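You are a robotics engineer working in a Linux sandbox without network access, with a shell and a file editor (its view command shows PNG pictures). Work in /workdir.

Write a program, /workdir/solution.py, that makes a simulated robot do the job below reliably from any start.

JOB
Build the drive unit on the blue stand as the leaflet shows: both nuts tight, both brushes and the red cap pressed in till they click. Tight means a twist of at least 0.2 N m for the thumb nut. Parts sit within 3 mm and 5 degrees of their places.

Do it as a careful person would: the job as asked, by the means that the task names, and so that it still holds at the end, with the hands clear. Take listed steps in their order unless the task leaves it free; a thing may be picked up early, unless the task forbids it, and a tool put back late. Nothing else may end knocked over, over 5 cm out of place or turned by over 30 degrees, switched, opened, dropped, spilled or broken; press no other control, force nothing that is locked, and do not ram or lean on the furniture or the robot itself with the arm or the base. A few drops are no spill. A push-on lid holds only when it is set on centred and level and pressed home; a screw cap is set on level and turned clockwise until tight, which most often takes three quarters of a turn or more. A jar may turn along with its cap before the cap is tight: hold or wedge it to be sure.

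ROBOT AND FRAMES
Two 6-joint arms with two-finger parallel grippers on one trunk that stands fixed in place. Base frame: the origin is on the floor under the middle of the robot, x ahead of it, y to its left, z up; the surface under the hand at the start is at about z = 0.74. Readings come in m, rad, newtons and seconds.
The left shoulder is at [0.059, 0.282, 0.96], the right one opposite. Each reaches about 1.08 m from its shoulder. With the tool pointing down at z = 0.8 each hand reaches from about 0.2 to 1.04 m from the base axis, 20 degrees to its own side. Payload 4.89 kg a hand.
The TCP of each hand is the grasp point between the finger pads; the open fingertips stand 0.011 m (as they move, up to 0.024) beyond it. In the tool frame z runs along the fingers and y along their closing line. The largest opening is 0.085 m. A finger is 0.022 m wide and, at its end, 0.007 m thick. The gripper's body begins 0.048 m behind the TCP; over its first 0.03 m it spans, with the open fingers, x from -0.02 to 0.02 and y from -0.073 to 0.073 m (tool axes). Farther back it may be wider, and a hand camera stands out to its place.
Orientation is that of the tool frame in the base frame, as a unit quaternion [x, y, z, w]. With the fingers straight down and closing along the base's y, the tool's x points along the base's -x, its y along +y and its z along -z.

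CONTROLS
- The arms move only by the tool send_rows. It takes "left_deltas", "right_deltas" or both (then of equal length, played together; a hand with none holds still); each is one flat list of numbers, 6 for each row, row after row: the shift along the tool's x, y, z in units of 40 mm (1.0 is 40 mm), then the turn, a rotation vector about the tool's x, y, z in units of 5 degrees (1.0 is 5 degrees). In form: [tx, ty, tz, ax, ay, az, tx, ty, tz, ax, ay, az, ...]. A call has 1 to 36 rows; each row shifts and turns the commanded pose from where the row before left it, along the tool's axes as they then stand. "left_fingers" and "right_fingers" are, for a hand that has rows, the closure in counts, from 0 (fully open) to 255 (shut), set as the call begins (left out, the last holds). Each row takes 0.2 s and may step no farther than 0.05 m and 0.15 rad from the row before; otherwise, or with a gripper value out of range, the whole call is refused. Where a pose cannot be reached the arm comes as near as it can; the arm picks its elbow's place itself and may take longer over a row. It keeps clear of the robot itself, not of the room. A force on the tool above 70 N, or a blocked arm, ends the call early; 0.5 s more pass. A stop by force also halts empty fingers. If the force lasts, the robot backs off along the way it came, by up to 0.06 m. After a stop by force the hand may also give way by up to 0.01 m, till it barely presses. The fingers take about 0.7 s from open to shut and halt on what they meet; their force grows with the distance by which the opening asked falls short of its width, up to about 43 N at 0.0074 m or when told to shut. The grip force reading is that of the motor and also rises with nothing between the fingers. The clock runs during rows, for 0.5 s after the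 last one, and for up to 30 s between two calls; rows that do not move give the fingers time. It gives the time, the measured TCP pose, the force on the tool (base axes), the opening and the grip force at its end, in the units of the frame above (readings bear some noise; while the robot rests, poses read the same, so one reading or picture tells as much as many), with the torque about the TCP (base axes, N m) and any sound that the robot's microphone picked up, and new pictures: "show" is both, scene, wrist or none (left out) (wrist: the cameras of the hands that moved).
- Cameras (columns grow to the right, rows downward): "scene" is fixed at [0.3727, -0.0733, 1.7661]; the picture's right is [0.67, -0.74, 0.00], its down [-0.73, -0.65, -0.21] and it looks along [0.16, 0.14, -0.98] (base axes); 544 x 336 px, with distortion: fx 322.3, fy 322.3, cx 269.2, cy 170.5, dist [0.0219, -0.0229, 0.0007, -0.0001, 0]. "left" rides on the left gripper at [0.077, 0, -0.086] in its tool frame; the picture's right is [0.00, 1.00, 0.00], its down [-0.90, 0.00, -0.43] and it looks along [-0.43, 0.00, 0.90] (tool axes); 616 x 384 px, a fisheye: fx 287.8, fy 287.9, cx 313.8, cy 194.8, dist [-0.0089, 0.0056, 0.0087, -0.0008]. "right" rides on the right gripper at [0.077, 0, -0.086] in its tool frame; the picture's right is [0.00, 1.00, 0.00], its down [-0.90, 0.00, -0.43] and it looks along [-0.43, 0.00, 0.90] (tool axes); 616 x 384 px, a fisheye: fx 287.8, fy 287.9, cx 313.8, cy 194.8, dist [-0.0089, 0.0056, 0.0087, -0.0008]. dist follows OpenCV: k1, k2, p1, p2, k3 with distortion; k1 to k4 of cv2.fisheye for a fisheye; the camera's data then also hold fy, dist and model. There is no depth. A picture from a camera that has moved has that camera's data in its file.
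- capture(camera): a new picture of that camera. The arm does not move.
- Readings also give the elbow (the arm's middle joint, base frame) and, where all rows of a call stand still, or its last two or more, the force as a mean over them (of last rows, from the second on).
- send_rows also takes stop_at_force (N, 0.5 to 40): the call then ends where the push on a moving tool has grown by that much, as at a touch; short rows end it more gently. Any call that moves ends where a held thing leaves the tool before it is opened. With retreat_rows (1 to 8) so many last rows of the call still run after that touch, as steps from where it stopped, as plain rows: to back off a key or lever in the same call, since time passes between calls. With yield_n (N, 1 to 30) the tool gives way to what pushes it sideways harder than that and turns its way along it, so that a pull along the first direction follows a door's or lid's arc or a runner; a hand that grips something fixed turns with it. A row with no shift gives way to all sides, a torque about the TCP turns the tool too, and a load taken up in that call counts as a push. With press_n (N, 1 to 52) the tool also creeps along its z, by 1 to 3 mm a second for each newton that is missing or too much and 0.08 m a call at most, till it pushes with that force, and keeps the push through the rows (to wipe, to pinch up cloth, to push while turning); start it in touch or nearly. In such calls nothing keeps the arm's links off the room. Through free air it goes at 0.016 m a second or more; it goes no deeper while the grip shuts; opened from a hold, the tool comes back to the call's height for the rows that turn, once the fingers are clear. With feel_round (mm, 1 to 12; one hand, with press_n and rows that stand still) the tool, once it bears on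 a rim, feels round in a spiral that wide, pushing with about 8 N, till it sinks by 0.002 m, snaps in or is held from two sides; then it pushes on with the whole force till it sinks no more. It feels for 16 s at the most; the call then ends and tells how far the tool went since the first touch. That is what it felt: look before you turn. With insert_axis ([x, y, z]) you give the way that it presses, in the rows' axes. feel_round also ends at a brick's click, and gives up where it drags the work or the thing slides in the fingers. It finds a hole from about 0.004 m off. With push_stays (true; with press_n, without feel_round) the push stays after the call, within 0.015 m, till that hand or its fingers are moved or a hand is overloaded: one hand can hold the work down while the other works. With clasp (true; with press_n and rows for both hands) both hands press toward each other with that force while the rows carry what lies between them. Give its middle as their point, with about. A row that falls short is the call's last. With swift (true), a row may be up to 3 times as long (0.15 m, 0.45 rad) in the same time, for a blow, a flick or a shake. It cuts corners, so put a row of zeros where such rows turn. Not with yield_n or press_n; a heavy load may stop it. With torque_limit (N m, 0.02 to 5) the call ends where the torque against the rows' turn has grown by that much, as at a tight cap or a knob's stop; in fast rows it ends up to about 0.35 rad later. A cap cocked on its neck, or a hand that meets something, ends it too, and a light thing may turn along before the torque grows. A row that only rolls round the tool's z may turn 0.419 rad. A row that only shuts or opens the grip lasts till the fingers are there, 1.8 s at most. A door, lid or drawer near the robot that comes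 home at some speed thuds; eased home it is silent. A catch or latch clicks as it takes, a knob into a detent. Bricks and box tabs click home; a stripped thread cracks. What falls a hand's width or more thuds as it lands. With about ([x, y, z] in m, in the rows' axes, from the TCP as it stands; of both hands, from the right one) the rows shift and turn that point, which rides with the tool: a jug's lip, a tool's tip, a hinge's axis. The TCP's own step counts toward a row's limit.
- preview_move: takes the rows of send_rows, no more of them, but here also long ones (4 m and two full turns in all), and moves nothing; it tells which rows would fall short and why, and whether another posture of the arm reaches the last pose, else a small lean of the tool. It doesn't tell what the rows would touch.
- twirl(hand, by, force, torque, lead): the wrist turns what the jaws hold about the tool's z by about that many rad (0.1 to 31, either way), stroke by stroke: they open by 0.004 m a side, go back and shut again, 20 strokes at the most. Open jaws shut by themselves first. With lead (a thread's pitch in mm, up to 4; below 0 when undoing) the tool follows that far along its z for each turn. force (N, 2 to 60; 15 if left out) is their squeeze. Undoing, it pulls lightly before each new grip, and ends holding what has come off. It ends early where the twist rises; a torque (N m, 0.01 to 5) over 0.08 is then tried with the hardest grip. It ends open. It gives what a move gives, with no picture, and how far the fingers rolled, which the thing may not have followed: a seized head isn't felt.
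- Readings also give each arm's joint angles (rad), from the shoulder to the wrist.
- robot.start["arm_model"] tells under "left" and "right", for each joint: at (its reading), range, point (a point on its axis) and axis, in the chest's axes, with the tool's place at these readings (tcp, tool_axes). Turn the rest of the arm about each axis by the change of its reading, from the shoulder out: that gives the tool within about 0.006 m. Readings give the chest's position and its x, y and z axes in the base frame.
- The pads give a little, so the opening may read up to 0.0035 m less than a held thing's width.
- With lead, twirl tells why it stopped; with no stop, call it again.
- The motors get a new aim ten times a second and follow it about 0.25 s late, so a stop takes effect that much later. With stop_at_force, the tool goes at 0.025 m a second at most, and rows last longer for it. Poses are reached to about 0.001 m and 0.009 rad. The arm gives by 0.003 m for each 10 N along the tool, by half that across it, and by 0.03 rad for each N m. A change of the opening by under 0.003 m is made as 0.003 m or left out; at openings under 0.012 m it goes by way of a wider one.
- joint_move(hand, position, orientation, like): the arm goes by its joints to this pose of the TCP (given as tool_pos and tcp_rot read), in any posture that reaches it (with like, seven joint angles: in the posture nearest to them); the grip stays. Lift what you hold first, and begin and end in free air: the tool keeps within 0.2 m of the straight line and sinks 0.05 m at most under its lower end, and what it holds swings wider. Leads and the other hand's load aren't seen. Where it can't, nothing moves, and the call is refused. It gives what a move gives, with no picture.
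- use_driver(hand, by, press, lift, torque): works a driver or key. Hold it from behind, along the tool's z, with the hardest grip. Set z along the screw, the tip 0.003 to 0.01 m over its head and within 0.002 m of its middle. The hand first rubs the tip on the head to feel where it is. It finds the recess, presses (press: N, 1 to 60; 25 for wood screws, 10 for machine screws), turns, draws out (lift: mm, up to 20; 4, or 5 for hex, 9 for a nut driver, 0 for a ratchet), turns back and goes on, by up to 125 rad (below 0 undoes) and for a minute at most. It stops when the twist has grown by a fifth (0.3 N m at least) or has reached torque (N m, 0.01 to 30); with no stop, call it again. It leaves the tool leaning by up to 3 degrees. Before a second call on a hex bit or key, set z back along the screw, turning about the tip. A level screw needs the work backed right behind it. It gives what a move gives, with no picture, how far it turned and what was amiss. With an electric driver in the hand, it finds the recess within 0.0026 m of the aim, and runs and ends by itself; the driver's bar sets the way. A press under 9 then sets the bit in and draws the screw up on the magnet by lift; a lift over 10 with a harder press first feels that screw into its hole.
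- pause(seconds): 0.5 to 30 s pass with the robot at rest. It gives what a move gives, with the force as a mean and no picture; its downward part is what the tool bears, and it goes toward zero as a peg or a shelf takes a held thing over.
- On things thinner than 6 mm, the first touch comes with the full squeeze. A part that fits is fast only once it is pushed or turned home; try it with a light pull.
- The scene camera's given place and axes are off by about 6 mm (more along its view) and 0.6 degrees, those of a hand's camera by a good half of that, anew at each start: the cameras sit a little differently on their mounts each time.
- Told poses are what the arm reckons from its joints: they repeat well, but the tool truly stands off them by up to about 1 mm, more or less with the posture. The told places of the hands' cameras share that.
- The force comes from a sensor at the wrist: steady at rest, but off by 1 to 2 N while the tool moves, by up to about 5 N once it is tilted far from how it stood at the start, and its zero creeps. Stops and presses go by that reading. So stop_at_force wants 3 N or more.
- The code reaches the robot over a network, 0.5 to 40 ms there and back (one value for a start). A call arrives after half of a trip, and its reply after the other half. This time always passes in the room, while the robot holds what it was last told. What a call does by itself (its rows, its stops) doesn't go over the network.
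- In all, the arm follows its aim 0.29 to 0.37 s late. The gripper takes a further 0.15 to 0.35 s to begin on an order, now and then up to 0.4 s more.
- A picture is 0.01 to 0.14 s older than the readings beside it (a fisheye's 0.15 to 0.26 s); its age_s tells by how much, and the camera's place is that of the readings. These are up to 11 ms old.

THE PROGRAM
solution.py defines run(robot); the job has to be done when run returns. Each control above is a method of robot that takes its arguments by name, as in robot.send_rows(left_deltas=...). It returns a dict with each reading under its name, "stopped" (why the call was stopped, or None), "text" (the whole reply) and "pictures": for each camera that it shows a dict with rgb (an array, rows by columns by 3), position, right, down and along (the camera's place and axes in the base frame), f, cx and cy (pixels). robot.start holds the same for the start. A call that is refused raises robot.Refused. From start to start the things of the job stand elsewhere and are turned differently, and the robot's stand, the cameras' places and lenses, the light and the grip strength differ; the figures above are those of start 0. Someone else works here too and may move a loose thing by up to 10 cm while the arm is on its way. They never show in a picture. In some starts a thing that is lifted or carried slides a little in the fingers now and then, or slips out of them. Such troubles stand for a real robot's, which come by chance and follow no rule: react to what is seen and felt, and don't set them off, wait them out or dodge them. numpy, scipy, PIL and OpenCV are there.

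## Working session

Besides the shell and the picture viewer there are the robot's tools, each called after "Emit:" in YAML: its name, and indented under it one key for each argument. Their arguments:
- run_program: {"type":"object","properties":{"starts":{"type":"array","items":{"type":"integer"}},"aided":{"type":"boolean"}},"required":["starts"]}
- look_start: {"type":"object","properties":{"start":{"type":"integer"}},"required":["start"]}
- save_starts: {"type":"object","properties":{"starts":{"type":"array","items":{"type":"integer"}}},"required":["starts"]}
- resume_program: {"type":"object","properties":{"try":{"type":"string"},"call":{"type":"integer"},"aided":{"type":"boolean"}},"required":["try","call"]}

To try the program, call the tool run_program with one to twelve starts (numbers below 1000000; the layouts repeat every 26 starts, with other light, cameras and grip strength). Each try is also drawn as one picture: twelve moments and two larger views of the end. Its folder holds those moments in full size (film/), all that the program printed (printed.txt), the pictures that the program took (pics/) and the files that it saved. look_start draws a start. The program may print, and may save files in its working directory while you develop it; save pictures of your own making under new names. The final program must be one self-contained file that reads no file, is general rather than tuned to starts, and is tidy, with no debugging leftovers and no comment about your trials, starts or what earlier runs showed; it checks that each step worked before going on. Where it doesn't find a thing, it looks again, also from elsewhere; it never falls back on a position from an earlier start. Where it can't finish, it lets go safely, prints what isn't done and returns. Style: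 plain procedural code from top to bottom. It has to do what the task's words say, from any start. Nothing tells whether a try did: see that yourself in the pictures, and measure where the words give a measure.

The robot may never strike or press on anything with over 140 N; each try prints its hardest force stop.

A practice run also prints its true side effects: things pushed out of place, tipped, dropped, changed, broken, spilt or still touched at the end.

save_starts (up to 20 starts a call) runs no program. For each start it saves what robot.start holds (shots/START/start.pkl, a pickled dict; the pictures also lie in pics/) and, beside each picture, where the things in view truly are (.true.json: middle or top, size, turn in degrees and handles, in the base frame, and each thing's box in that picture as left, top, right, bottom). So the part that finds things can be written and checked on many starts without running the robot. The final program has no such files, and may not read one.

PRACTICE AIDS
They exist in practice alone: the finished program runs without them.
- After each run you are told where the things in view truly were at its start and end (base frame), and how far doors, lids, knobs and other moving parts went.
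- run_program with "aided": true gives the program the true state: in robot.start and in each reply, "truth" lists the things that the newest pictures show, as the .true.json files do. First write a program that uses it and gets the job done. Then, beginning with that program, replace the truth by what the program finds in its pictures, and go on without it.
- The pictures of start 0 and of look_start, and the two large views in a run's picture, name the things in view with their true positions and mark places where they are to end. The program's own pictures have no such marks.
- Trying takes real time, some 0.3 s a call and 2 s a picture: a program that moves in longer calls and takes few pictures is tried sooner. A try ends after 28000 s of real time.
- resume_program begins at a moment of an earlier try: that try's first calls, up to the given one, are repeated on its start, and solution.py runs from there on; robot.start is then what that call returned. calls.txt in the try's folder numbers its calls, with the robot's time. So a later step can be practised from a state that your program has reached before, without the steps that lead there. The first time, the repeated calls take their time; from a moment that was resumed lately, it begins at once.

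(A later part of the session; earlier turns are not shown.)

```bash
cd /workdir; for s in 108 115 119 129; do echo "#### $s"; grep -E "Setback|search|pushed|NONE|hardest|OUT OF|AIM TURNED|account|neighbour|felt|pressturn|snap|torque|twist" runs/036_start$s/printed.txt | cut -c1-190; done; for s in 115 119; do awk '/PLAN/{k=$2" "$3} /   unit /{print k, $0}' runs/036_start$s/printed.txt | head -17; done; for s in 108 129; do awk '/PLAN/{k=$2" "$3} /   unit 3/{print k, $0}' runs/036_start$s/printed.txt; done; ls runs/036_start115/film
```

```text
#### 108
   felt [ 0.88 -3.41  6.85] F[2.6 0.4 7.4] Tz-0.02 o30.1 ['the right tool went since the first touch: [0.0008, -0.0028, 0.0]']
   search short sleeve [(array([666., 187., 746.]), np.float64(0.84), 90)]
   felt [-0.47 -2.43 47.67] F[1.3 2.4 3. ] Tz-0.01 o23.6 ['the right tool went since the first touch: [-0.0004, -0.0027, -0.0004]']
   felt [-6.25  0.6  47.07] F[-0.4 -0.7  1.2] Tz-0.02 o23.6 ['the right tool went since the first touch: [-0.0052, 0.0024, -0.0005]']
   felt [-1.82  0.19  1.22] F[ 4.2  1.  -1.6] Tz0.02 o58.0 ['the right tool went since the first touch: [-0.0025, -0.0004, -0.0001]', 'stopped in row 3 (right hand): it sank and bears again,
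   stroke 23 -45.68 F[-0.8  0.6  1.7] Tz-0.11 o24.5 ['stopped in row 5 (left hand): the torque grew by the amount asked; the commanded pose is now the measured one']
   stroke 24 36.33 F[-0.4  1.9  0.5] Tz-0.04 o24.5 ['stopped in row 4 (left hand): the torque grew by the amount asked; the commanded pose is now the measured one']
   stroke 25 9.51 F[0.3 2.1 0.8] Tz-0.11 o24.8 ['stopped in row 4 (left hand): the torque grew by the amount asked; the commanded pose is now the measured one']
   felt [-4.52  0.07  0.1 ] F[ 4.9  0.2 -0.3] Tz0.04 o24.8 ['the left tool went since the first touch: [-0.0048, 0.0003, -0.0001]', 'stopped in row 3 (left hand): it sank and bears again, or
   stroke 23 -45.36 F[ 0.2 -0.2  1.1] Tz-0.11 o24.5 ['stopped in row 5 (left hand): the torque grew by the amount asked; the commanded pose is now the measured one']
   stroke 24 41.14 F[ 0.4 -1.6  0.4] Tz-0.10 o24.8 ['stopped in row 3 (left hand): the torque grew by the amount asked; the commanded pose is now the measured one']
   stroke 25 12.35 F[-0.9 -2.1  0.3] Tz-0.19 o24.8 ['stopped in row 4 (left hand): the torque grew by the amount asked; the commanded pose is now the measured one']
   press -3.80 [11.7  12.71] 0.81 [-0.48  0.61] F[-1.5 12.5  0.2] Tz0.08 o0.0 ['heard: snap']
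   press -5.00 [13.1  15.21] -0.29 [0.12 0.61] F[-1.9 13.9  1.2] Tz0.07 o0.0 ['heard: snap']
   press -3.75 [ 0.85 -0.04  0.95] F[ 0.3 -0.6 11.1] Tz0.00 o0.0 ['heard: snap']
#### 115
Setback: the armature sits badly in the fingers
Setback: the left arm was stopped: stopped in row 8 (left hand): the held thing left the tool; the commanded pose is now the measured one
   account [607.25 163.12 974.6 ] False False 0
   search long sleeve [(array([643., 151., 746.]), np.float64(0.84), 90)]
   felt [ 2.27 -1.09 -0.42] F[-10.    1.4   6.8] Tz-0.43 o13.0 ['the left tool went since the first touch: [0.0019, -0.0006, -0.0007]']
   stroke 24 17.76 F[-0.1  1.7  1.1] Tz-0.14 o24.5 ['stopped in row 4 (left hand): the torque grew by the amount asked; the commanded pose is now the measured one']
   stroke 26 -29.26 F[2.2 1.5 1.4] Tz-0.11 o24.8 ['stopped in row 5 (left hand): the torque grew by the amount asked; the commanded pose is now the measured one']
   stroke 28 -46.27 F[ 1.8 -0.1  1.5] Tz-0.08 o24.8 ['stopped in row 5 (left hand): the torque grew by the amount asked; the commanded pose is now the measured one']
   pressturn 26.52 [ 1.36 -1.82 -4.75] F[ 2.2 -0.6  3.4] Tz0.01 o12.2 ['stopped in row 9 (left hand): the torque grew by the amount asked; the commanded pose is now the measured one']
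   pressturn 30.05 [ 0.96 -0.52 -4.65] F[ 0.5 -0.4  5.2] Tz-0.01 o13.0 ['stopped in row 9 (left hand): the torque grew by the amount asked; the commanded pose is now the measured one']
   stroke 26 -15.95 F[ 0.7 -0.5  1.8] Tz-0.06 o24.8 ['stopped in row 5 (left hand): the torque grew by the amount asked; the commanded pose is now the measured one']
   stroke 28 -17.69 F[-0.1 -1.6  1.1] Tz-0.07 o24.8 ['stopped in row 5 (left hand): the torque grew by the amount asked; the commanded pose is now the measured one']
   stroke 29 25.33 F[ 0.6 -3.1  1.3] Tz-0.17 o24.5 ['stopped in row 4 (left hand): the torque grew by the amount asked; the commanded pose is now the measured one']
   stroke 30 -13.76 F[ 0.4 -0.5  1.4] Tz-0.05 o24.8 ['stopped in row 5 (left hand): the torque grew by the amount asked; the commanded pose is now the measured one']
   press -3.80 [11.89 12.52] 0.32 [0.02 0.83] F[-0.3 12.6  3.4] Tz-0.03 o0.0 ['heard: snap']
   press -5.00 [12.69 15.52] -0.78 [0.12 0.83] F[-1.  13.4  4. ] Tz-0.02 o0.0 ['heard: snap']
   press -4.94 [ 1.25 -0.48 -0.44] F[-0.1  0.2 12.4] Tz0.02 o0.0 ['heard: snap']
#### 119
   stroke 23 -41.61 F[1.2 2.4 0.2] Tz-0.18 o24.4 ['stopped in row 5 (left hand): the torque grew by the amount asked; the commanded pose is now the measured one']
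   stroke 24 41.44 F[-0.1  2.2  0.8] Tz-0.22 o24.4 ['stopped in row 3 (left hand): the torque grew by the amount asked; the commanded pose is now the measured one']
   stroke 25 38.29 F[0.3 2.5 1.8] Tz-0.15 o24.4 ['stopped in row 3 (left hand): the torque grew by the amount asked; the commanded pose is now the measured one']
   stroke 23 -41.41 F[ 2.1 -2.7  1. ] Tz-0.22 o24.4 ['stopped in row 5 (left hand): the torque grew by the amount asked; the commanded pose is now the measured one']
   stroke 24 41.39 F[ 1.2 -2.9  1.4] Tz-0.31 o24.8 ['stopped in row 3 (left hand): the torque grew by the amount asked; the commanded pose is now the measured one']
   stroke 25 33.05 F[ 1.3 -2.6  0.7] Tz-0.12 o24.4 ['stopped in row 4 (left hand): the torque grew by the amount asked; the commanded pose is now the measured one']
   press -3.80 [13.7  12.81] 1.07 [0.31 0.31] F[-2.1 15.6  4.6] Tz0.25 o0.0 ['heard: snap']
   press -5.00 [13.39 15.71] 0.28 [0.51 0.31] F[-4.8 15.3  6.4] Tz0.19 o0.0 ['heard: snap']
   press -4.15 [0.17 0.32 0.65] F[ 0.2 -0.5  9.7] Tz0.03 o0.0 ['heard: snap']
#### 129
   pressturn 23.33 [ 1.04 -2.29 -4.75] F[ 0.2 -0.6  3.8] Tz0.03 o12.9 ['stopped in row 8 (left hand): the torque grew by the amount asked; the commanded pose is now the measured one']
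   pressturn 24.86 [ 1.44 -1.49 -4.55] F[-0.4 -0.5  4.2] Tz0.05 o12.9 ['stopped in row 9 (left hand): the torque grew by the amount asked; the commanded pose is now the measured one']
   stroke 23 -46.90 F[-0.3 -0.8 -0.7] Tz-0.06 o24.9 ['stopped in row 5 (left hand): the torque grew by the amount asked; the commanded pose is now the measured one']
   stroke 25 -46.43 F[-1.2 -0.8  0.7] Tz-0.07 o24.3 ['stopped in row 5 (left hand): the torque grew by the amount asked; the commanded pose is now the measured one']
   pressturn 31.81 [ 0.64 -2.12 -4.86] F[ 0.1 -0.5  3.9] Tz-0.02 o12.9 ['stopped in row 9 (left hand): the torque grew by the amount asked; the commanded pose is now the measured one']
   pressturn 31.09 [ 1.54 -0.92 -4.86] F[1.7 0.1 2.3] Tz0.00 o12.9 ['stopped in row 8 (left hand): the torque grew by the amount asked; the commanded pose is now the measured one']
   press -5.00 [12.4  15.01] 0.10 [0.52 0.84] F[-0.9 12.4  4.6] Tz0.00 o0.0 ['heard: snap, snap']
   search pulley [(array([585., 109., 749.]), np.float64(0.75), 0)]
   press -4.94 [ 0.33 -0.55 -0.24] F[-0.2  0.   9.2] Tz0.02 o0.0 ['heard: snap']
shield left    unit 3 [[0.76, 0.72, 0.75], [0.76, 0.72, 0.75]]
bearing right    unit 3 [[0.53, 0.52, 0.46], [0.75, 0.72, 0.75]]
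short sleeve    unit 3 [[0.67, 0.75, 0.72], [0.73, 0.74, 0.73]]
short sleeve    unit 3 [[0.78, 0.76, 0.75], [0.7, 0.74, 0.73]]
field left    unit 3 [[0.61, 0.59, 0.67], [0.61, 0.59, 0.67]]
armature left    unit 3 [[0.6, 0.66, 0.6], [0.62, 0.61, 0.65]]
long sleeve    unit 3 [[0.21, 0.64, 0.69], [0.63, 0.61, 0.6]]
long sleeve    unit 3 [[0.25, 0.64, 0.7], [0.52, 0.62, 0.61]]
bracket left    unit 3 [[0.66, 0.67, 0.66], [0.66, 0.67, 0.66]]
bearing left    unit 3 [[0.4, 0.42, 0.29], [0.72, 0.69, 0.65]]
washer left    unit 3 [[0.4, 0.49, 0.34], [0.69, 0.67, 0.63]]
washer left    unit 3 [[0.3, 0.46, 0.39], [0.66, 0.69, 0.63]]
nut left    unit 3 [[0.82, 0.84, 0.88], [0.71, 0.68, 0.61]]
nut left    unit 3 [[0.82, 0.83, 0.85], [0.63, 0.69, 0.64]]
brush right    unit 3 [[0.45, 0.67, 0.56], [0.6, 0.68, 0.62]]
brush left    unit 3 [[0.51, 0.48, 0.63], [0.64, 0.67, 0.6]]
collar right    unit 3 [[0.69, 0.67, 0.66], [0.69, 0.67, 0.66]]
shield left    unit 3 [[0.78, 0.77, 0.77], [0.78, 0.77, 0.77]]
bearing right    unit 3 [[0.52, 0.51, 0.45], [0.78, 0.74, 0.76]]
short sleeve    unit 3 [[0.66, 0.78, 0.78], [0.69, 0.77, 0.74]]
short sleeve    unit 3 [[0.71, 0.75, 0.76], [0.65, 0.72, 0.75]]
field left    unit 3 [[0.6, 0.66, 0.66], [0.6, 0.66, 0.66]]
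armature right    unit 3 [[0.48, 0.59, 0.65], [0.07, 0.59, 0.65]]
long sleeve    unit 3 [[0.51, 0.6, 0.7], [0.67, 0.6, 0.61]]
long sleeve    unit 3 [[0.49, 0.57, 0.7], [0.51, 0.6, 0.62]]
bracket left    unit 3 [[0.65, 0.68, 0.67], [0.65, 0.68, 0.67]]
bearing right    unit 3 [[0.39, 0.43, 0.34], [0.72, 0.65, 0.64]]
washer left    unit 3 [[0.29, 0.5, 0.41], [0.71, 0.68, 0.65]]
washer left    unit 3 [[0.26, 0.47, 0.44], [0.65, 0.72, 0.67]]
nut left    unit 3 [[0.68, 0.83, 0.88], [0.73, 0.72, 0.64]]
nut left    unit 3 [[0.83, 0.81, 0.84], [0.67, 0.68, 0.68]]
brush right    unit 3 [[0.18, 0.59, 0.52], [0.65, 0.67, 0.63]]
brush right    unit 3 [[0.52, 0.52, 0.61], [0.62, 0.66, 0.65]]
collar right    unit 3 [[0.65, 0.61, 0.63], [0.65, 0.61, 0.63]]
long sleeve    unit 3 [[0.16, 0.34, 0.69], [0.66, 0.6, 0.6]]
washer left    unit 3 [[0.23, 0.47, 0.41], [0.67, 0.66, 0.59]]
brush right    unit 3 [[0.13, 0.0, 0.65], [0.61, 0.67, 0.61]]
00_0s.png
01_37s.png
02_79s.png
03_170s.png
04_279s.png
05_391s.png
06_546s.png
07_762s.png
08_993s.png
09_1226s.png
10_1434s.png
11_1611s.png
```

View /workdir/runs/036_start115/film.png

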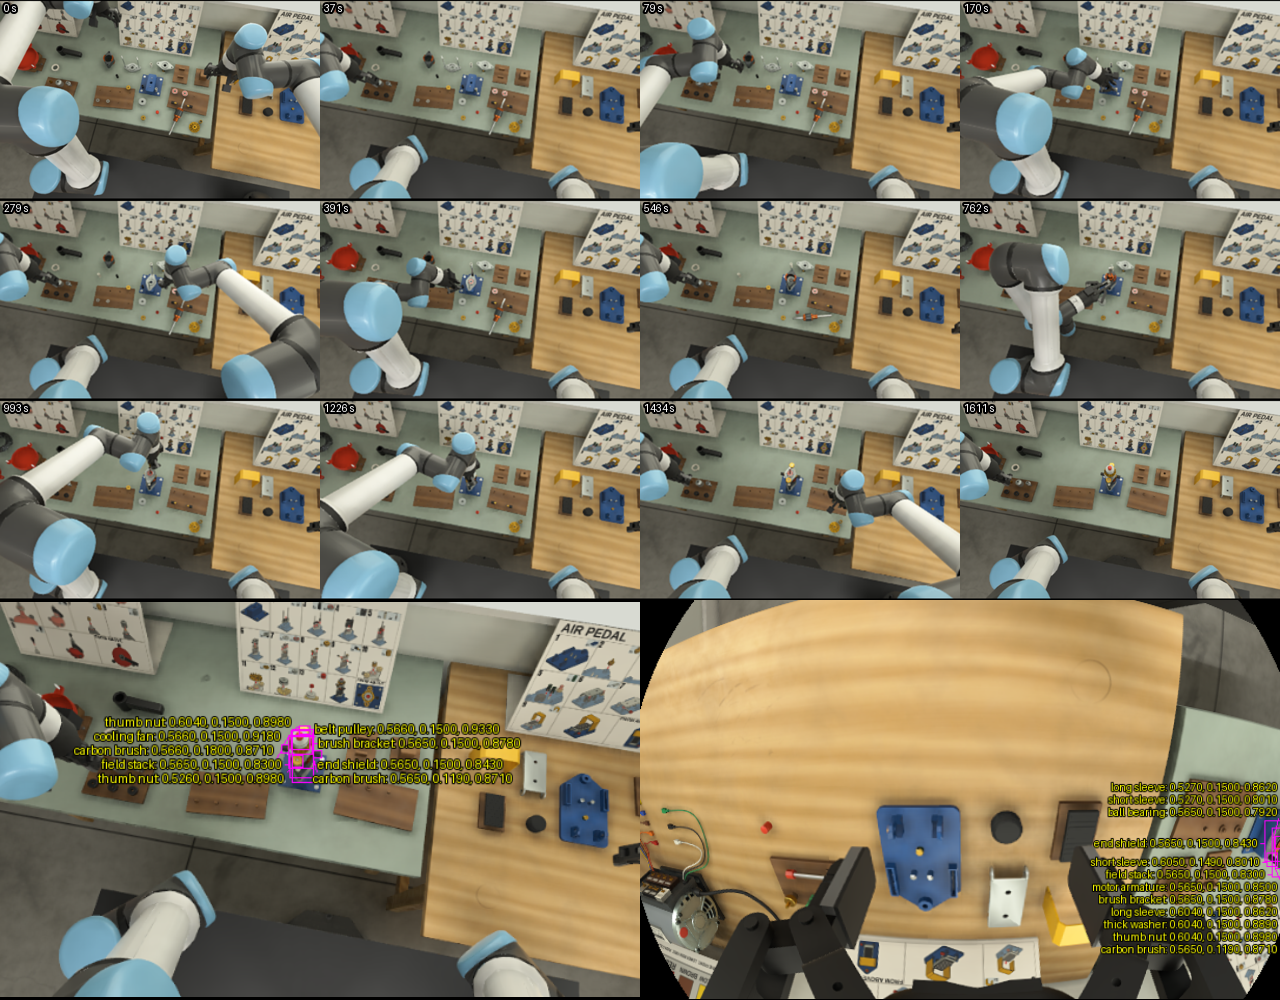

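```bash
cd /workdir; grep -v "pin \|stroke\|press " runs/036_start108/printed.txt | cut -c1-150 | sed -n '7,135p'
```

```text
   unit 1 [[0.77], [0.77]]
== state 96: shield  518s cpu141 clock198
   PLAN bearing right 0 30 [1.29 0.04 2.22] True
   closely [-0.5   0.11  0.  ] 0.80 0.75 #4
   grasp  F[ 0.  -0.4  0.8] Tz0.00 o30.1 
   inhand [-0.04  0.54 -0.46] [ 0.13 -0.46 -0.16] -6 0.72 0.70 #5
   before [ 0.51 -0.57  7.85]
   advanced [ 0.01 -0.87  6.95] 5.50 F[ 0.2 -0.1  0.9] Tz-0.02 o30.1 ['stopped in row 3 ( FORCE']
   inhand [-0.07  0.17 -0.  ] [ 0. -0.  0.] -1 0.68 0.68 #7
   advanced [ 0.05 -0.6   6.85] 5.50 F[ 0.1 -0.4  0.2] Tz0.01 o30.1 ['stopped in row 4 ( FORCE']
   felt [ 0.88 -3.41  6.85] F[2.6 0.4 7.4] Tz-0.02 o30.1 ['the right tool went since the first touch: [0.0008, -0.0028, 0.0]']
   inhand [-0.02  0.01 -0.  ] [ 0. -0.  0.] -1 0.57 0.57 #8
   advanced [-1.29 -0.32  7.05] 5.50 F[-0.2 -0.3  0.3] Tz-0.01 o29.5 ['stopped in row 2 ( FORCE']
   inhand [-0.01  0.   -0.  ] [ 0. -0.  0.] -1 0.64 0.64 #9
   advanced [ 0.71 -0.18  7.05] 5.50 F[ 0.3 -0.1  0.3] Tz-0.02 o29.5 ['stopped in row 4 ( FORCE']
   advanced [ 0.71 -0.98  6.85] 5.50 F[-1.2 -1.5  8.2] Tz0.00 o29.5 
   stuck? 0.35 5.20 0.36 0.09 #11
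   unit 1 [[0.36], [0.73]]
== state 129: bearing  708s cpu145 clock273
   PLAN short sleeve left -60 12.70 [3.19 1.15 7.97] True
   closely [-0.38 -1.04 -0.  ] 0.58 0.00 #12
   search short sleeve [(array([666., 187., 746.]), np.float64(0.84), 90)]
   PLAN short sleeve left -60 12.70 [3.19 1.24 8.06] True
   closely [ 0.6  -0.32 -0.  ] 0.82 0.77 #13
   grasp  F[-1.1  0.2  0.5] Tz-0.04 o12.7 
   inhand [0.39 0.12 0.19] [-0.08  0.79 -0.01] -6 0.86 0.74 #14
   before [  1.25   1.14 119.89]
   advanced [ 0.4   0.32 -0.37] 0.00 F[-0.6 -1.  -0.9] Tz0.05 o12.7 ['stopped in row 30  FORCE']
   unit 1 [[0.75], [0.59]]
== state 162: short sleeve  841s cpu158 clock347
   PLAN short sleeve left -30 12.70 [1.49 1.09 5.16] True
   closely [0.  0.4 0. ] 0.88 0.83 #15
   grasp  F[-0.4  0.4  0. ] Tz0.00 o12.7 
   inhand [ 0.    0.07 -0.  ] [ 0. -0. -0.] -1 0.69 0.69 #16
   before [ -0.21   0.21 120.09]
   advanced [-0.11  0.21 -0.01] 0.00 F[-0.6  0.1  0.7] Tz0.06 o12.7 ['stopped in row 29  FORCE']
   unit 1 [[0.76], [0.7]]
== state 180: short sleeve  905s cpu164 clock387
   PLAN field left 0 56 [0.68 0.   0.69] True
   closely [0.26 0.45 0.  ] 0.69 0.61 #17
   grasp  F[-1.   0.2  2.5] Tz0.00 o56.1 
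   inhand [ 0.39  0.47 -0.49] [ 0.17 -0.59  0.26] -20 0.58 0.55 #18
   before [-0.18 -0.18 93.39]
   advanced [1.02 0.12 0.29] 0.00 F[-0.4 -0.3 -2.1] Tz0.01 o56.1 ['stopped in row 24  FORCE']
   unit 1 [[0.63], [0.63]]
== state 198: field  969s cpu168 clock421
   PLAN armature right -60 23.60 [3.95 1.01 7.48] True
   closely [-0.35  1.18 -1.34] 0.68 0.60 #20
   grasp  F[ 0.5 -1.1  5.2] Tz-0.09 o23.6 
   inhand [-8.5   0.38  7.09] [  0.06 -43.14  -0.62] -75 0.60 0.37 #21
   inhand [-0.04  0.07  0.01] [0.01 0.   0.  ] -1 0.63 0.63 #22
   inhand [-0.07  0.    0.02] [ 0.02  0.   -0.  ] -1 0.66 0.66 #23
   inhand [-0.03  0.05  0.01] [ 0.01 -0.    0.  ] -1 0.55 0.55 #25
   before [-1.44  0.11 53.16]
   advanced [-0.52 -0.47 48.16] 0.00 F[ 0.1  0.1 -4.3] Tz0.00 o23.6 ['stopped in row 6 ( FORCE']
   inhand [-0.02 -0.01  0.  ] [ 0.01  0.   -0.  ] -1 0.58 0.58 #27
   advanced [ 0.07 -0.92 48.06] 0.00 F[ 0.3 -0.4 -2.5] Tz0.03 o23.6 ['stopped in row 4 ( FORCE']
   felt [-0.47 -2.43 47.67] F[1.3 2.4 3. ] Tz-0.01 o23.6 ['the right tool went since the first touch: [-0.0004, -0.0027, -0.0004]']
   inhand [-0.03  0.02  0.01] [0. 0. 0.] -1 0.53 0.53 #29
   advanced [-0.05 -2.73 47.48] 0.00 F[ 0.  -0.6 -2.7] Tz0.03 o23.6 ['stopped in row 3 ( FORCE']
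   inhand [-0.05  0.04  0.02] [-0.    0.    0.01] -1 0.53 0.53 #31
   advanced [-0.49 -0.79 47.57] 0.00 F[ 0.7  0.1 -2.6] Tz0.02 o23.6 ['stopped in row 4 ( FORCE']
   advanced [-0.38 -0.5  47.47] 0.00 F[ 1.   0.6 -1.3] Tz0.01 o23.6 ['stopped in row 4 ( FORCE']
   felt [-6.25  0.6  47.07] F[-0.4 -0.7  1.2] Tz-0.02 o23.6 ['the right tool went since the first touch: [-0.0052, 0.0024, -0.0005]']
   inhand [-0.01 -0.06  0.  ] [ 0.01 -0.   -0.  ] -1 0.55 0.55 #33
   advanced [ 1.56  0.79 -2.02] 0.00 F[ 0.3 -0.4 -2.6] Tz0.03 o23.6 ['stopped in row 15  FORCE']
   unit 1 [[0.59], [0.66]]
== state 240: armature  1416s cpu211 clock569
   PLAN long sleeve left 0 12.90 [0.79 0.   2.32] True
   closely [-0.13  0.2   0.  ] 0.77 0.61 #37
   grasp  F[-0.2  0.2  0.6] Tz0.04 o12.7 
   inhand [-0.08  0.15 -0.1 ] [0.12 0.71 0.02] -6 0.37 0.37 #38
   before [ 1.01  1.3  62.99]
   advanced [ 1.11  0.5  -0.21] 0.00 F[-0.4  0.6  1.6] Tz0.03 o12.7 ['stopped in row 19  FORCE']
   unit 3 [[0.16, 0.34, 0.69], [0.66, 0.6, 0.6]]
== state 263: long sleeve  1493s cpu216 clock616
   PLAN long sleeve left 0 12.90 [0.79 0.   2.32] True
   closely [-0.28  0.36  0.  ] 0.73 0.55 #45
   grasp  F[-0.5  0.2  1.2] Tz0.04 o12.7 
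   inhand [-0.09  0.14 -0.12] [ 0.14  0.85 -0.07] -6 0.48 0.43 #46
   before [ 2.11 -0.51 63.42]
   advanced [ 0.51  0.19 54.62] 0.00 F[-0.6  0.   0. ] Tz0.02 o12.7 ['stopped in row 6 ( FORCE']
   inhand [-0.02  0.12  0.  ] [ 0.  0. -0.] -1 0.41 0.41 #48
   advanced [0.13 0.41 0.42] 0.00 F[-0.6  0.6  1.8] Tz0.03 o12.7 ['stopped in row 17  FORCE']
   unit 1 [[0.43], [0.49]]
== state 284: long sleeve  1559s cpu219 clock651
   PLAN bracket right -30 56.50 [1.5  1.12 3.64] True
   closely [-0.47  0.31  0.  ] 0.71 0.56 #50
   grasp  F[-1.5  0.6  2.3] Tz-0.13 o58.0 
   inhand [-0.86  0.43 -0.82] [0.55 0.18 0.79] -18 0.40 0.21 #51
   before [ 0.05  0.61 74.59]
   advanced [ 0.25  0.41 25.29] 0.00 F[-0.5  0.6 -1.1] Tz-0.04 o58.0 ['stopped in row 14  FORCE']
   inhand [-0.07  0.13  0.05] [-0.12  0.16 -0.15] -18 0.53 0.53 #53
   advanced [ 0.09  0.25 25.39] 0.00 F[ 0.1  0.5 -1.3] Tz-0.02 o58.0 ['stopped in row 5 ( FORCE']
   felt [-1.82  0.19  1.22] F[ 4.2  1.  -1.6] Tz0.02 o58.0 ['the right tool went since the first touch: [-0.0025, -0.0004, -0.0001]', 'stopped in row 
   unit 1 [[0.62], [0.62]]
== state 307: bracket  1724s cpu226 clock716
   PLAN bearing right 0 30 [1.6  0.   3.47] True
   closely [-0.18  0.26  0.  ] 0.79 0.78 #55
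   grasp  F[ 0.2 -0.1  0.8] Tz-0.01 o30.1 
   inhand [-0.02  0.37  0.  ] [ 0. -0. -0.] -1 0.63 0.63 #56
   before [ 0.22  1.02 67.39]
   advanced [-0.28  0.22  5.09] 5.50 F[ 0.3 -0.4  2.8] Tz0.00 o30.1 
   stuck? 0.39 3.03 0.32 0.01 #61
   unit 1 [[0.32], [0.69]]
== state 325: bearing  1807s cpu236 clock755
   PLAN washer left 0 18 [1.  0.5 2.2] True
   closely [0.15 0.69 0.  ] 0.83 0.78 #62
   grasp  F[-0.1  0.1  1. ] Tz0.03 o18.0 
   inhand [-0.04  0.27 -0.37] [0.03 1.11 0.2 ] -6 0.74 0.69 #63
   before [ 1.06  1.44 21.15]
   advanced [-0.14  0.94  2.95] 3.73 F[-1.   0.1  2.1] Tz0.05 o18.0 
   stuck? 0.31 4.24 0.33 0.01 #70
   unit 1 [[0.33], [0.64]]
== state 344: washer  1885s cpu241 clock793
   PLAN washer left 0 18 [1.  0.5 2.2] True
   closely [-0.13  0.68  0.  ] 0.85 0.77 #71
   grasp  F[-0.5  0.2  1.1] Tz0.03 o17.7 
   inhand [ 0.04  0.15 -2.75] [ 0.01 -0.69 -0.03] -5 0.49 0.49 #72
   inhand [ 0.03  0.39 -0.  ] [ 0. -0. -0.] -1 0.72 0.72 #73
   before [ 0.26  0.79 20.99]
   advanced [0.3  0.09 3.39] 3.89 F[-0.4 -0.3  2.4] Tz0.03 o17.7 
   stuck? 0.27 5.17 0.35 0.08 #76
   unit 1 [[0.35], [0.62]]
== state 365: washer  1966s cpu243 clock826
   PLAN nut left 0 25 [1. 0. 1.] True
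   closely [-0.57  0.42  0.  ] 0.86 0.78 #77
   grasp  F[-0.1  0.4  1.2] Tz0.03 o24.8 
   inhand [-0.15  0.46 -0.  ] [0. 0. 0.] -1 0.74 0.74 #78
```

```bash
cd /workdir; grep -v "pin \|stroke\|press " runs/036_start115/printed.txt | cut -c1-150 | sed -n '/PLAN armature/,/PLAN bracket/p' | head -70
```

```text
   PLAN armature right 75 23.60 [3.61 0.79 6.57] True
   closely [0.08 0.13 0.45] 0.70 0.65 #23
   grasp  F[ 1.3 -0.9  0. ] Tz-0.02 o23.8 
   inhand [-0.74 -0.02 -2.19] [  0.04 -11.82   0.07] -6 0.60 0.58 #24
Setback: the armature sits badly in the fingers
   inhand [1.61 0.26 1.12] [-0.03 12.47  0.21] -13 0.61 0.56 #25
   inhand [-0.17  0.3   2.75] [-0.04 11.85  0.13] -16 0.54 0.39 #26
   down [ 0.92  0.33 -0.57] F[-0.6 -0.6 -4.6] Tz-0.04 o23.8 ['stopped in row 6 ( FORCE']
== state 244: armature  1112s cpu198 clock536
   PLAN armature left -75 23.60 [3.8  0.61 6.56] True
   closely [ 1.63  0.29 -0.19] 0.76 0.74 #27
   grasp  F[-0.7 -0.8  1.2] Tz0.03 o23.8 
   inhand [-8.54  0.15 12.21] [ -0.08 -54.6   -0.58] -67 0.59 0.27 #28
   inhand [2.74 0.11 0.87] [-0.06 -0.45  0.27] -71 0.55 0.40 #29
   inhand [2.12 0.16 2.43] [-0.05  0.11  0.38] -75 0.60 0.48 #30
   inhand [ 0.03 -0.09 -0.01] [ 0.01  0.   -0.01] -1 0.64 0.64 #32
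   before [ 1.17 -0.4  52.4 ]
   advanced [ 1.57 -1.3  -1.5 ] 0.00 F[-0.7  0.7 -1.3] Tz0.01 o23.8 ['stopped in row 18  FORCE']
   unit 3 [[0.6, 0.66, 0.6], [0.62, 0.61, 0.65]]
== state 274: armature  1290s cpu226 clock624
   PLAN long sleeve left 0 12.90 [0.79 0.   2.3 ] True
   closely [0.11 0.29 0.  ] 0.78 0.62 #37
   grasp  F[-0.6 -0.2  1.4] Tz0.02 o13.0 
   inhand [-0.01  0.11 -0.  ] [ 0. -0.  0.] -1 0.34 0.34 #38
   before [-0.02  1.06 63.6 ]
   advanced [ 0.28 -0.24 -0.  ] 0.00 F[-0.6  0.1  1.9] Tz0.02 o13.0 ['stopped in row 18  FORCE']
   unit 3 [[0.21, 0.64, 0.69], [0.63, 0.61, 0.6]]
== state 296: long sleeve  1360s cpu231 clock661
   PLAN long sleeve left 0 12.90 [0.79 0.01 2.31] True
   closely [-0.28  0.17  0.  ] 0.79 0.63 #45
   grasp  F[-0.3  0.   1.3] Tz0.01 o13.0 
Setback: the left arm was stopped: stopped in row 8 (left hand): the held thing left the tool; the commanded pose is now the measured one
   account [607.25 163.12 974.6 ] False False 0
   search long sleeve [(array([643., 151., 746.]), np.float64(0.84), 90)]
== state 321: long sleeve  1429s cpu237 clock702
   PLAN long sleeve left -75 12.90 [2.26 1.05 7.42] True
   closely [ 0.83 -0.12  0.  ] 0.74 0.80 #46
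   grasp  F[ 0.7 -0.8  0.8] Tz-0.01 o13.0 
   inhand [-0.13  0.09 -0.04] [-0.07 -1.88  0.03] -6 -0.10 -0.11 #47
   inhand [-0.14  0.08 -0.05] [-0.07 -1.76  0.03] -6 -0.11 -0.11 #48
   before [-0.08  0.51 62.87]
   advanced [ 0.09 -0.31 59.64] 0.00 F[1.  2.1 2.1] Tz-0.30 o13.0 ['stopped in row 4 ( FORCE']
   inhand [ 0.09  0.06 -0.32] [-0.03 -0.89  0.  ] -3 -0.09 -0.14 #49
   advanced [ 0.25 -0.67 59.2 ] 0.00 F[1.1 2.8 0.7] Tz-0.32 o13.0 ['stopped in row 5 ( FORCE']
   felt [ 2.27 -1.09 -0.42] F[-10.    1.4   6.8] Tz-0.43 o13.0 ['the left tool went since the first touch: [0.0019, -0.0006, -0.0007]']
   unit 3 [[0.25, 0.64, 0.7], [0.52, 0.62, 0.61]]
== state 350: long sleeve  1627s cpu246 clock774
   PLAN bracket left -30 56.50 [1.5  1.13 3.65] True
```

```bash
cd /workdir && ls src && cat build.sh && cat strip.py && grep -n "def insert" -A 110 src/*.py | head -220
```

```text
10_basics.py
20_shapes.py
25_parts.py
30_camera.py
35_colours.py
40_fit.py
45_find.py
60_arms.py
65_clear.py
70_survey.py
75_grasp.py
78_seats.py
80_pick.py
81_push.py
82_held.py
85_fit.py
86_recover.py
87_fasten.py
90_run.py
cat /workdir/src/[0-9]*.py > /workdir/core.py
import re,subprocess
subprocess.run(['sh','/workdir/build.sh'])
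s=open('/workdir/core.py').read()
s=re.sub(r'^ *(note\(|checkpoint\(|LOG\b).*\n','',s,flags=re.M)
s=re.sub(r'\n{4,}','\n\n\n',s).rstrip('\n')+'\n'
s=re.sub(r'\n+(# -{20,})',r'\n\n\n\1',s)
open('/workdir/final.py','w').write(s);compile(s,'f','exec')
import ast,builtins
T=ast.parse(s);loads={n.id for n in ast.walk(T) if isinstance(n,ast.Name) and isinstance(n.ctx,ast.Load)}
top=set()
for n in T.body:
    if isinstance(n,(ast.FunctionDef,ast.ClassDef)): top.add(n.name)
    elif isinstance(n,(ast.Import,ast.ImportFrom)): top|={a.asname or a.name for a in n.names}
    else: top|={m.id for m in ast.walk(n) if isinstance(m,ast.Name) and isinstance(m.ctx,ast.Store)}
print('unused globals',top-loads)
for f in T.body:
    if isinstance(f,ast.FunctionDef):
        st={m.id for m in ast.walk(f) if isinstance(m,ast.Name) and isinstance(m.ctx,ast.Store)}|{a.arg for a in ast.walk(f) if isinstance(a,ast.arg)}|{m.name for m in ast.walk(f) if isinstance(m,(ast.FunctionDef,ast.ExceptHandler)) and m is not f}
        ld={m.id for m in ast.walk(f) if isinstance(m,ast.Name) and isinstance(m.ctx,ast.Load)}
        u=st-ld-{'_'};d=ld-st-top-set(dir(builtins));sh=st&top
        if u or d or sh: print(f.name,'unused',u or '','undefined',d or '','shadows',sh or '')
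print(len(s.split('\n')),'lines; long:',[(i+1,len(l)) for i,l in enumerate(s.split('\n')) if len(l)>120])
src/85_fit.py:106:def insert(cell, plan):
src/85_fit.py-107-    """Leads the part as far into its seat as the fingers can go. Tells whether it was felt to arrive."""
src/85_fit.py-108-    hand, seat = plan.hand, plan.seat
src/85_fit.py-109-    home = max(plan.drop + (0.8 if seat.kind == "bearing" else 2.5),
src/85_fit.py-110-               {"shield": 2.5, "armature": 4.8}.get(seat.kind, 3.8))
src/85_fit.py-111-    end = 2 if seat.kind == "brush" else plan.drop - 1.5 if plan.drop else -5
src/85_fit.py-112-    touches, deepest, rest = 0, np.inf, hand.force
src/85_fit.py-113-    while touches < 6:
src/85_fit.py-114-        touched = advance(cell, plan, min(seat.entry, deepest), end)
src/85_fit.py-115-        note("advanced", offs(plan), plan.drop, hand=hand)
src/85_fit.py-116-        if not touched or way_left(plan) <= home:
src/85_fit.py-117-            return touched and abs(way_left(plan)) < 2.5
src/85_fit.py-118-        touches = 1 if way_left(plan) < deepest - 4 else touches + 1
src/85_fit.py-119-        deepest, push = min(deepest, way_left(plan)), (hand.force - rest) * (1, 1, 0)
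src/85_fit.py-120-        if touches == 1 and "sleeve" in seat.kind and deepest < seat.entry - 8 and norm(push) > 1.2:
src/85_fit.py-121-            give_way(hand, push)
src/85_fit.py-122-        elif seat.kind == "brush" and touches == 3:
src/85_fit.py-123-            back_out(cell, plan)
src/85_fit.py-124-            bring(cell, plan)
src/85_fit.py-125-            approach(cell, plan)
src/85_fit.py-126-        elif seat.kind == "brush" or touches == 4:
src/85_fit.py-127-            wiggle(cell, plan, 1 + 0.4 * touches)
src/85_fit.py-128-        elif touches in (2, 5):
src/85_fit.py-129-            inward = list(-seat.out @ hand.aim[:3, :3])
src/85_fit.py-130-            send(cell, hand, 3 * [hand.aim], press_n=8, feel_round=touches + 1, insert_axis=inward)
src/85_fit.py-131-            note("felt", offs(plan), hand=hand)
src/85_fit.py-132-            still_held(cell, plan)
src/85_fit.py-133-            if way_left(plan) <= home:
src/85_fit.py-134-                return abs(way_left(plan)) < 2.5
src/85_fit.py-135-            aim_again(cell, plan)
src/85_fit.py-136-        else:
src/85_fit.py-137-            aim_again(cell, plan)
src/85_fit.py-138-    raise Setback(f"the {seat.kind} would not go in")
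src/85_fit.py-139-
src/85_fit.py-140-
src/85_fit.py-141-def let_go(cell, plan, pose):
src/85_fit.py-142-    set_fingers(cell, plan.hand, plan.grip.width + GAP)
src/85_fit.py-143-    plan.hand.held, plan.thing.pose, plan.thing.state = None, pose, "loose"
src/85_fit.py-144-    rise(cell, plan.hand, 25)
src/85_fit.py-145-
src/85_fit.py-146-
src/85_fit.py-147-def set_down(cell, plan):
src/85_fit.py-148-    """Lowers the held part onto its place on the bench."""
src/85_fit.py-149-    hand = plan.hand
src/85_fit.py-150-    if plan_setting(cell, plan):
src/85_fit.py-151-        travel(cell, hand, above(cell, hand, tool_before(plan, 10)))
src/85_fit.py-152-        check_grip(cell, plan, in_the_open=False)
src/85_fit.py-153-    if not plan_setting(cell, plan):
src/85_fit.py-154-        raise Setback(f"the {plan.thing.kind} can't be set down as it is held")
src/85_fit.py-155-    travel(cell, hand, tool_before(plan, 10))
src/85_fit.py-156-    advance(cell, plan, 0, -4, 7 if plan.thing.kind in LARGE else 4.5)
src/85_fit.py-157-    note("down", offs(plan), hand=plan.hand)
src/85_fit.py-158-    cell.set_aside.append(plan.thing)
src/85_fit.py-159-    let_go(cell, plan, plan.target)
src/85_fit.py-160-
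src/85_fit.py-161-
src/85_fit.py-162-def views_of_seat(cell, plan):
src/85_fit.py-163-    middle = apply(plan.target, SHAPES[plan.seat.kind].middle)
src/85_fit.py-164-    return [look_from(cell, plan.hand, viewpoint(middle, 190, 0, (28 * side, 0, 0))) for side in BOTH]
src/85_fit.py-165-
src/85_fit.py-166-
src/85_fit.py-167-def seen_in_seat(cell, plan, views, height=0, slack=(0.6, 0.6, 0.4, 0.01, 0.01, 1)):
src/85_fit.py-168-    """How well the pictures bear out the part at about that height over its seat, and the height that they show."""
src/85_fit.py-169-    kind, others = plan.seat.kind, unit_so_far(cell, plan.thing)
src/85_fit.py-170-    pose = fit(kind, shift(height * plan.seat.out) @ plan.target, views, others, slack=slack)
src/85_fit.py-171-    return likeness(kind, pose, views, others), (pose - plan.target)[:3, 3] @ plan.seat.out
src/85_fit.py-172-
src/85_fit.py-173-
src/85_fit.py-174-def stuck_height(cell, plan, views):
src/85_fit.py-175-    """How far short of its seat the pictures clearly show a part that was left to slide, or 0."""
src/85_fit.py-176-    heights = np.arange(4, plan.drop + 6, 3)
src/85_fit.py-177-    fits = [seen_in_seat(cell, plan, views, height, (0.6, 0.6, 2, 4, 4, 1)) for height in heights]
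src/85_fit.py-178-    score, height = max([found for found in fits if found[1] > 3], default=(0, 0))
src/85_fit.py-179-    note("stuck?", score, height, *seen_in_seat(cell, plan, views), keep=(plan.seat.kind, views[0], plan.target))
src/85_fit.py-180-    return height if score > max(0.45, seen_in_seat(cell, plan, views)[0] + 0.12) else 0
src/85_fit.py-181-
src/85_fit.py-182-
src/85_fit.py-183-def take_again(cell, plan, height):
src/85_fit.py-184-    """Grips a part that is stuck short of its seat. Tells whether the fingers found it there."""
src/85_fit.py-185-    hand = plan.hand
src/85_fit.py-186-    hand.grip = plan.grip.pose
src/85_fit.py-187-    travel(cell, hand, above(cell, hand, tool_before(plan, height)), plan.grip.width + GAP)
src/85_fit.py-188-    feel_to(cell, hand, tool_before(plan, max(height, plan.drop)), 5, 5)
src/85_fit.py-189-    set_fingers(cell, hand, plan.grip.width - 5)
src/85_fit.py-190-    if hand.opening < plan.grip.width - 2.5:
src/85_fit.py-191-        let_go(cell, plan, plan.target)
src/85_fit.py-192-        return False
src/85_fit.py-193-    set_fingers(cell, hand, 0)
src/85_fit.py-194-    hand.held, hand.grip, plan.thing.state = plan.thing, inverse(hand.pose) @ shift(height * Z) @ plan.target, "held"
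src/85_fit.py-195-    return True
src/85_fit.py-196-
src/85_fit.py-197-
src/85_fit.py-198-def count_as_fitted(plan):
src/85_fit.py-199-    plan.seat.part, plan.thing.pose, plan.thing.state = plan.thing, plan.target, "fixed"
src/85_fit.py-200-
src/85_fit.py-201-
src/85_fit.py-202-def shows_in_place(cell, seat, views):
src/85_fit.py-203-    fitted = Record(seat=seat, thing=seat.part, target=seat.part.pose)
src/85_fit.py-204-    return any(seen_in_seat(cell, fitted, [view])[0] > 0.28 for view in views)
src/85_fit.py-205-
src/85_fit.py-206-
src/85_fit.py-207-def check_unit(cell, plan, views):
src/85_fit.py-208-    """Looks whether the part is in its seat, and the unit under it as it was. A carrier vouches for all below it."""
src/85_fit.py-209-    seats = [seat for step in cell.steps for seat in step if seat.part]
src/85_fit.py-210-    carriers, emptied = [seat for seat in seats if seat.kind in CARRIERS], []
src/85_fit.py-211-    if len(views) == 1 and not all(shows_in_place(cell, seat, views) for seat in (plan.seat, carriers[-1])):
src/85_fit.py-212-        views = views + views_of_seat(cell, plan)
src/85_fit.py-213-    note("unit", len(views), [[round(seen_in_seat(cell, Record(seat=s, thing=s.part, target=s.part.pose), [v])[0], 2).item() for v in views] for s in (plan.seat, carriers[-1])])
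src/85_fit.py-214-    while carriers and not shows_in_place(cell, carriers[-1], views):
src/85_fit.py-215-        emptied = seats[seats.index(carriers.pop()):]
src/85_fit.py-216-    if not emptied and not shows_in_place(cell, plan.seat, views):
```

```bash
cd /workdir && cp -r src src_036 && sh build.sh && python3 strip.py && cp final.py solution.py && cp final.py final_037.py && grep -nE "note\(|checkpoint|LOG|open\(|pickle|truth|import " solution.py; sed -n 1,40p solution.py; tail -120 solution.py
```

```text
unused globals {'run'}
2354 lines; long: []
5:import functools
6:import itertools
8:import cv2
9:import numpy as np
10:from scipy import ndimage
11:from scipy.spatial import cKDTree
12:from scipy.spatial.transform import Rotation
1690:def ways_into_the_open(cell, thing, walls):
1709:    for way, lean, aside, side in itertools.product(ways_into_the_open(cell, thing, walls), (0, -25, 25, -45, 45),
"""Builds the drive unit on the blue stand, in the order of its leaflet.

Lengths are in millimetres and angles in degrees. A pose is a 4 x 4 matrix in the base frame.
"""
import functools
import itertools

import cv2
import numpy as np
from scipy import ndimage
from scipy.spatial import cKDTree
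from scipy.spatial.transform import Rotation

cv2.setNumThreads(1)

BENCH = 740.0
X, Y, Z = np.eye(3)
NO_POINTS = np.zeros((0, 3))


class Record:
    def __init__(self, **fields):
        self.__dict__.update(fields)


# ---------------------------------------------------------------- poses

def unit(v):
    v = np.asarray(v, float)
    return v / np.maximum(np.linalg.norm(v, axis=-1, keepdims=True), 1e-9)


def norm(v):
    return np.linalg.norm(v, axis=-1)


def angle_between(a, b):
    return float(np.degrees(np.arccos(np.clip(unit(a) @ unit(b), -1, 1))))


    """Presses both brushes home at once with shut fingers, so that each hand holds the unit against the other."""
    seats = sorted(seats, key=lambda seat: -seat.out[1])
    homes = [frame(apply(seat.poses[0], SHAPES["brush"].high * Z), -Z - seat.out, np.cross(Z, seat.out))
             @ shift((-11, 0, -tip_reach(0))) for seat in seats]
    for hand in sorted(cell.hands, key=lambda hand: abs(hand.aim[1, 3] - cell.stand.pose[1, 3])):
        number = cell.hands.index(hand)
        cross_over(cell, hand, shift(25 * seats[number].out) @ homes[number], 0, BENCH + 180)
        settle(cell, hand, shift(7 * seats[number].out) @ homes[number], back=seats[number].out)
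    rest, pushes, heard = [hand.force for hand in cell.hands], [0, 0], 0
    for distance in np.arange(5.8, -14, -1.2):
        push_from_both_sides(cell, [shift(distance * seat.out - 0.07 * push * Z) @ home
                                    for seat, home, push in zip(seats, homes, pushes)])
        pushes = [(hand.force - force) @ seat.out for hand, force, seat in zip(cell.hands, rest, seats)]
        proud = sum((hand.pose - home)[:3, 3] @ seat.out for hand, home, seat in zip(cell.hands, homes, seats))
        heard += clicks(cell)
        if max(pushes) > (17 if heard > 1 else 32) or abs(pushes[0] - pushes[1]) > 14 or cell.reply["stopped"]:
            break
    for distance in (2, 25):
        push_from_both_sides(cell, [shift(distance * seat.out) @ home for seat, home in zip(seats, homes)])
    if heard < 2 and not (min(pushes) > 26 and proud < 0.3):
        raise Setback("the brushes did not click home")


def press_cap(cell, seat):
    hand = hand_at_the_unit(cell)
    home = tool_pose(apply(seat.poses[0], (SHAPES["cap"].high[2] + tip_reach(0)) * Z))
    travel(cell, hand, shift(20 * Z) @ home)
    set_fingers(cell, hand, 0)
    rest = hand.force[2]
    feel_to(cell, hand, shift(-4 * Z) @ home, 2, 5)
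    heard = clicks(cell)
    for distance in np.arange(hand.aim[2, 3] - home[2, 3] - 1.5, -18, -1.5):
        send(cell, hand, 2 * [shift(distance * Z) @ home])
        heard += clicks(cell)
        if hand.force[2] - rest > (15 if heard else 30):
            break
    firm, proud = hand.force[2] - rest > 28, hand.pose[2, 3] - home[2, 3]
    rise(cell, hand, 40)
    if not heard and not (firm and abs(proud) < 2.5):
        raise Setback("the cap did not click home")


# ---------------------------------------------------------------- the job

def attempt(cell, action, *arguments, retries=4):
    """Tells whether an action went through. After a setback, the hands are got empty and clear."""
    try:
        action(cell, *arguments)
        return True
    except (Setback, cell.robot.Refused, ValueError, IndexError) as setback:
        print("Setback:", setback)
    if retries:
        attempt(cell, recover, retries=retries - 1)
    return False


def insist(cell, task, action, *arguments):
    if not any(attempt(cell, action, *arguments) for _ in range(3)):
        raise Setback(f"could not {task}")


def clear_the_stand(cell):
    for thing in list(cell.things):
        for _ in range(4):
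            if thing in cell.things and hemmed_in(cell, thing):
                plan = next_move(cell, thing, bench_seat(cell, thing, resting_tilts(thing.kind)[0]))
                if plan and look_closely(cell, plan):
                    pick_up(cell, plan)
                    set_down(cell, plan)


def steps_left(cell):
    steps = [[seat for seat in step if not seat.done] for step in cell.steps]
    return [step for step in steps if step]


def make_fast(cell, seats):
    if seats[0].kind == "nut":
        insist(cell, "tighten a nut", screw_down, seats[0])
    elif seats[0].kind == "brush":
        insist(cell, "press the brushes in", press_brushes, seats)
    elif seats[0].kind == "cap":
        insist(cell, "press the cap on", press_cap, seats[0])
    for seat in seats:
        seat.done = True


def work_on(cell, step):
    """Does the next thing that a step needs. Each part is made fast at once, but a brush waits for the other."""
    filled, empty = [seat for seat in step if seat.part], [seat for seat in step if not seat.part]
    if filled and not (empty and step[0].kind == "brush"):
        make_fast(cell, filled)
        return
    seat = min(empty, key=lambda seat: seat.tries // 2)
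    if seat.tries == 8:
        raise Setback(f"could not fit the {seat.kind}")
    seat.tries += 1
    attempt(cell, fill, seat)


def withdraw(cell):
    for hand in sorted(cell.hands, key=lambda hand: -hand.aim[2, 3]):
        park(cell, hand)


def run(robot):
    build_shapes()
    cell = make_cell(robot)
    try:
        insist(cell, "find the blue stand", find_stand)
        cell.steps = leaflet_steps(cell)
        insist(cell, "look over the bench", survey)
        attempt(cell, clear_the_stand)
        while steps_left(cell):
            work_on(cell, steps_left(cell)[0])
        print("The drive unit is built.")
    except Setback as setback:
        left = [seat.kind for step in steps_left(cell) for seat in step] or KIT
        print(f"Not finished: {setback}. These parts are not fitted or not fast: {', '.join(left)}.")
    attempt(cell, withdraw)
```

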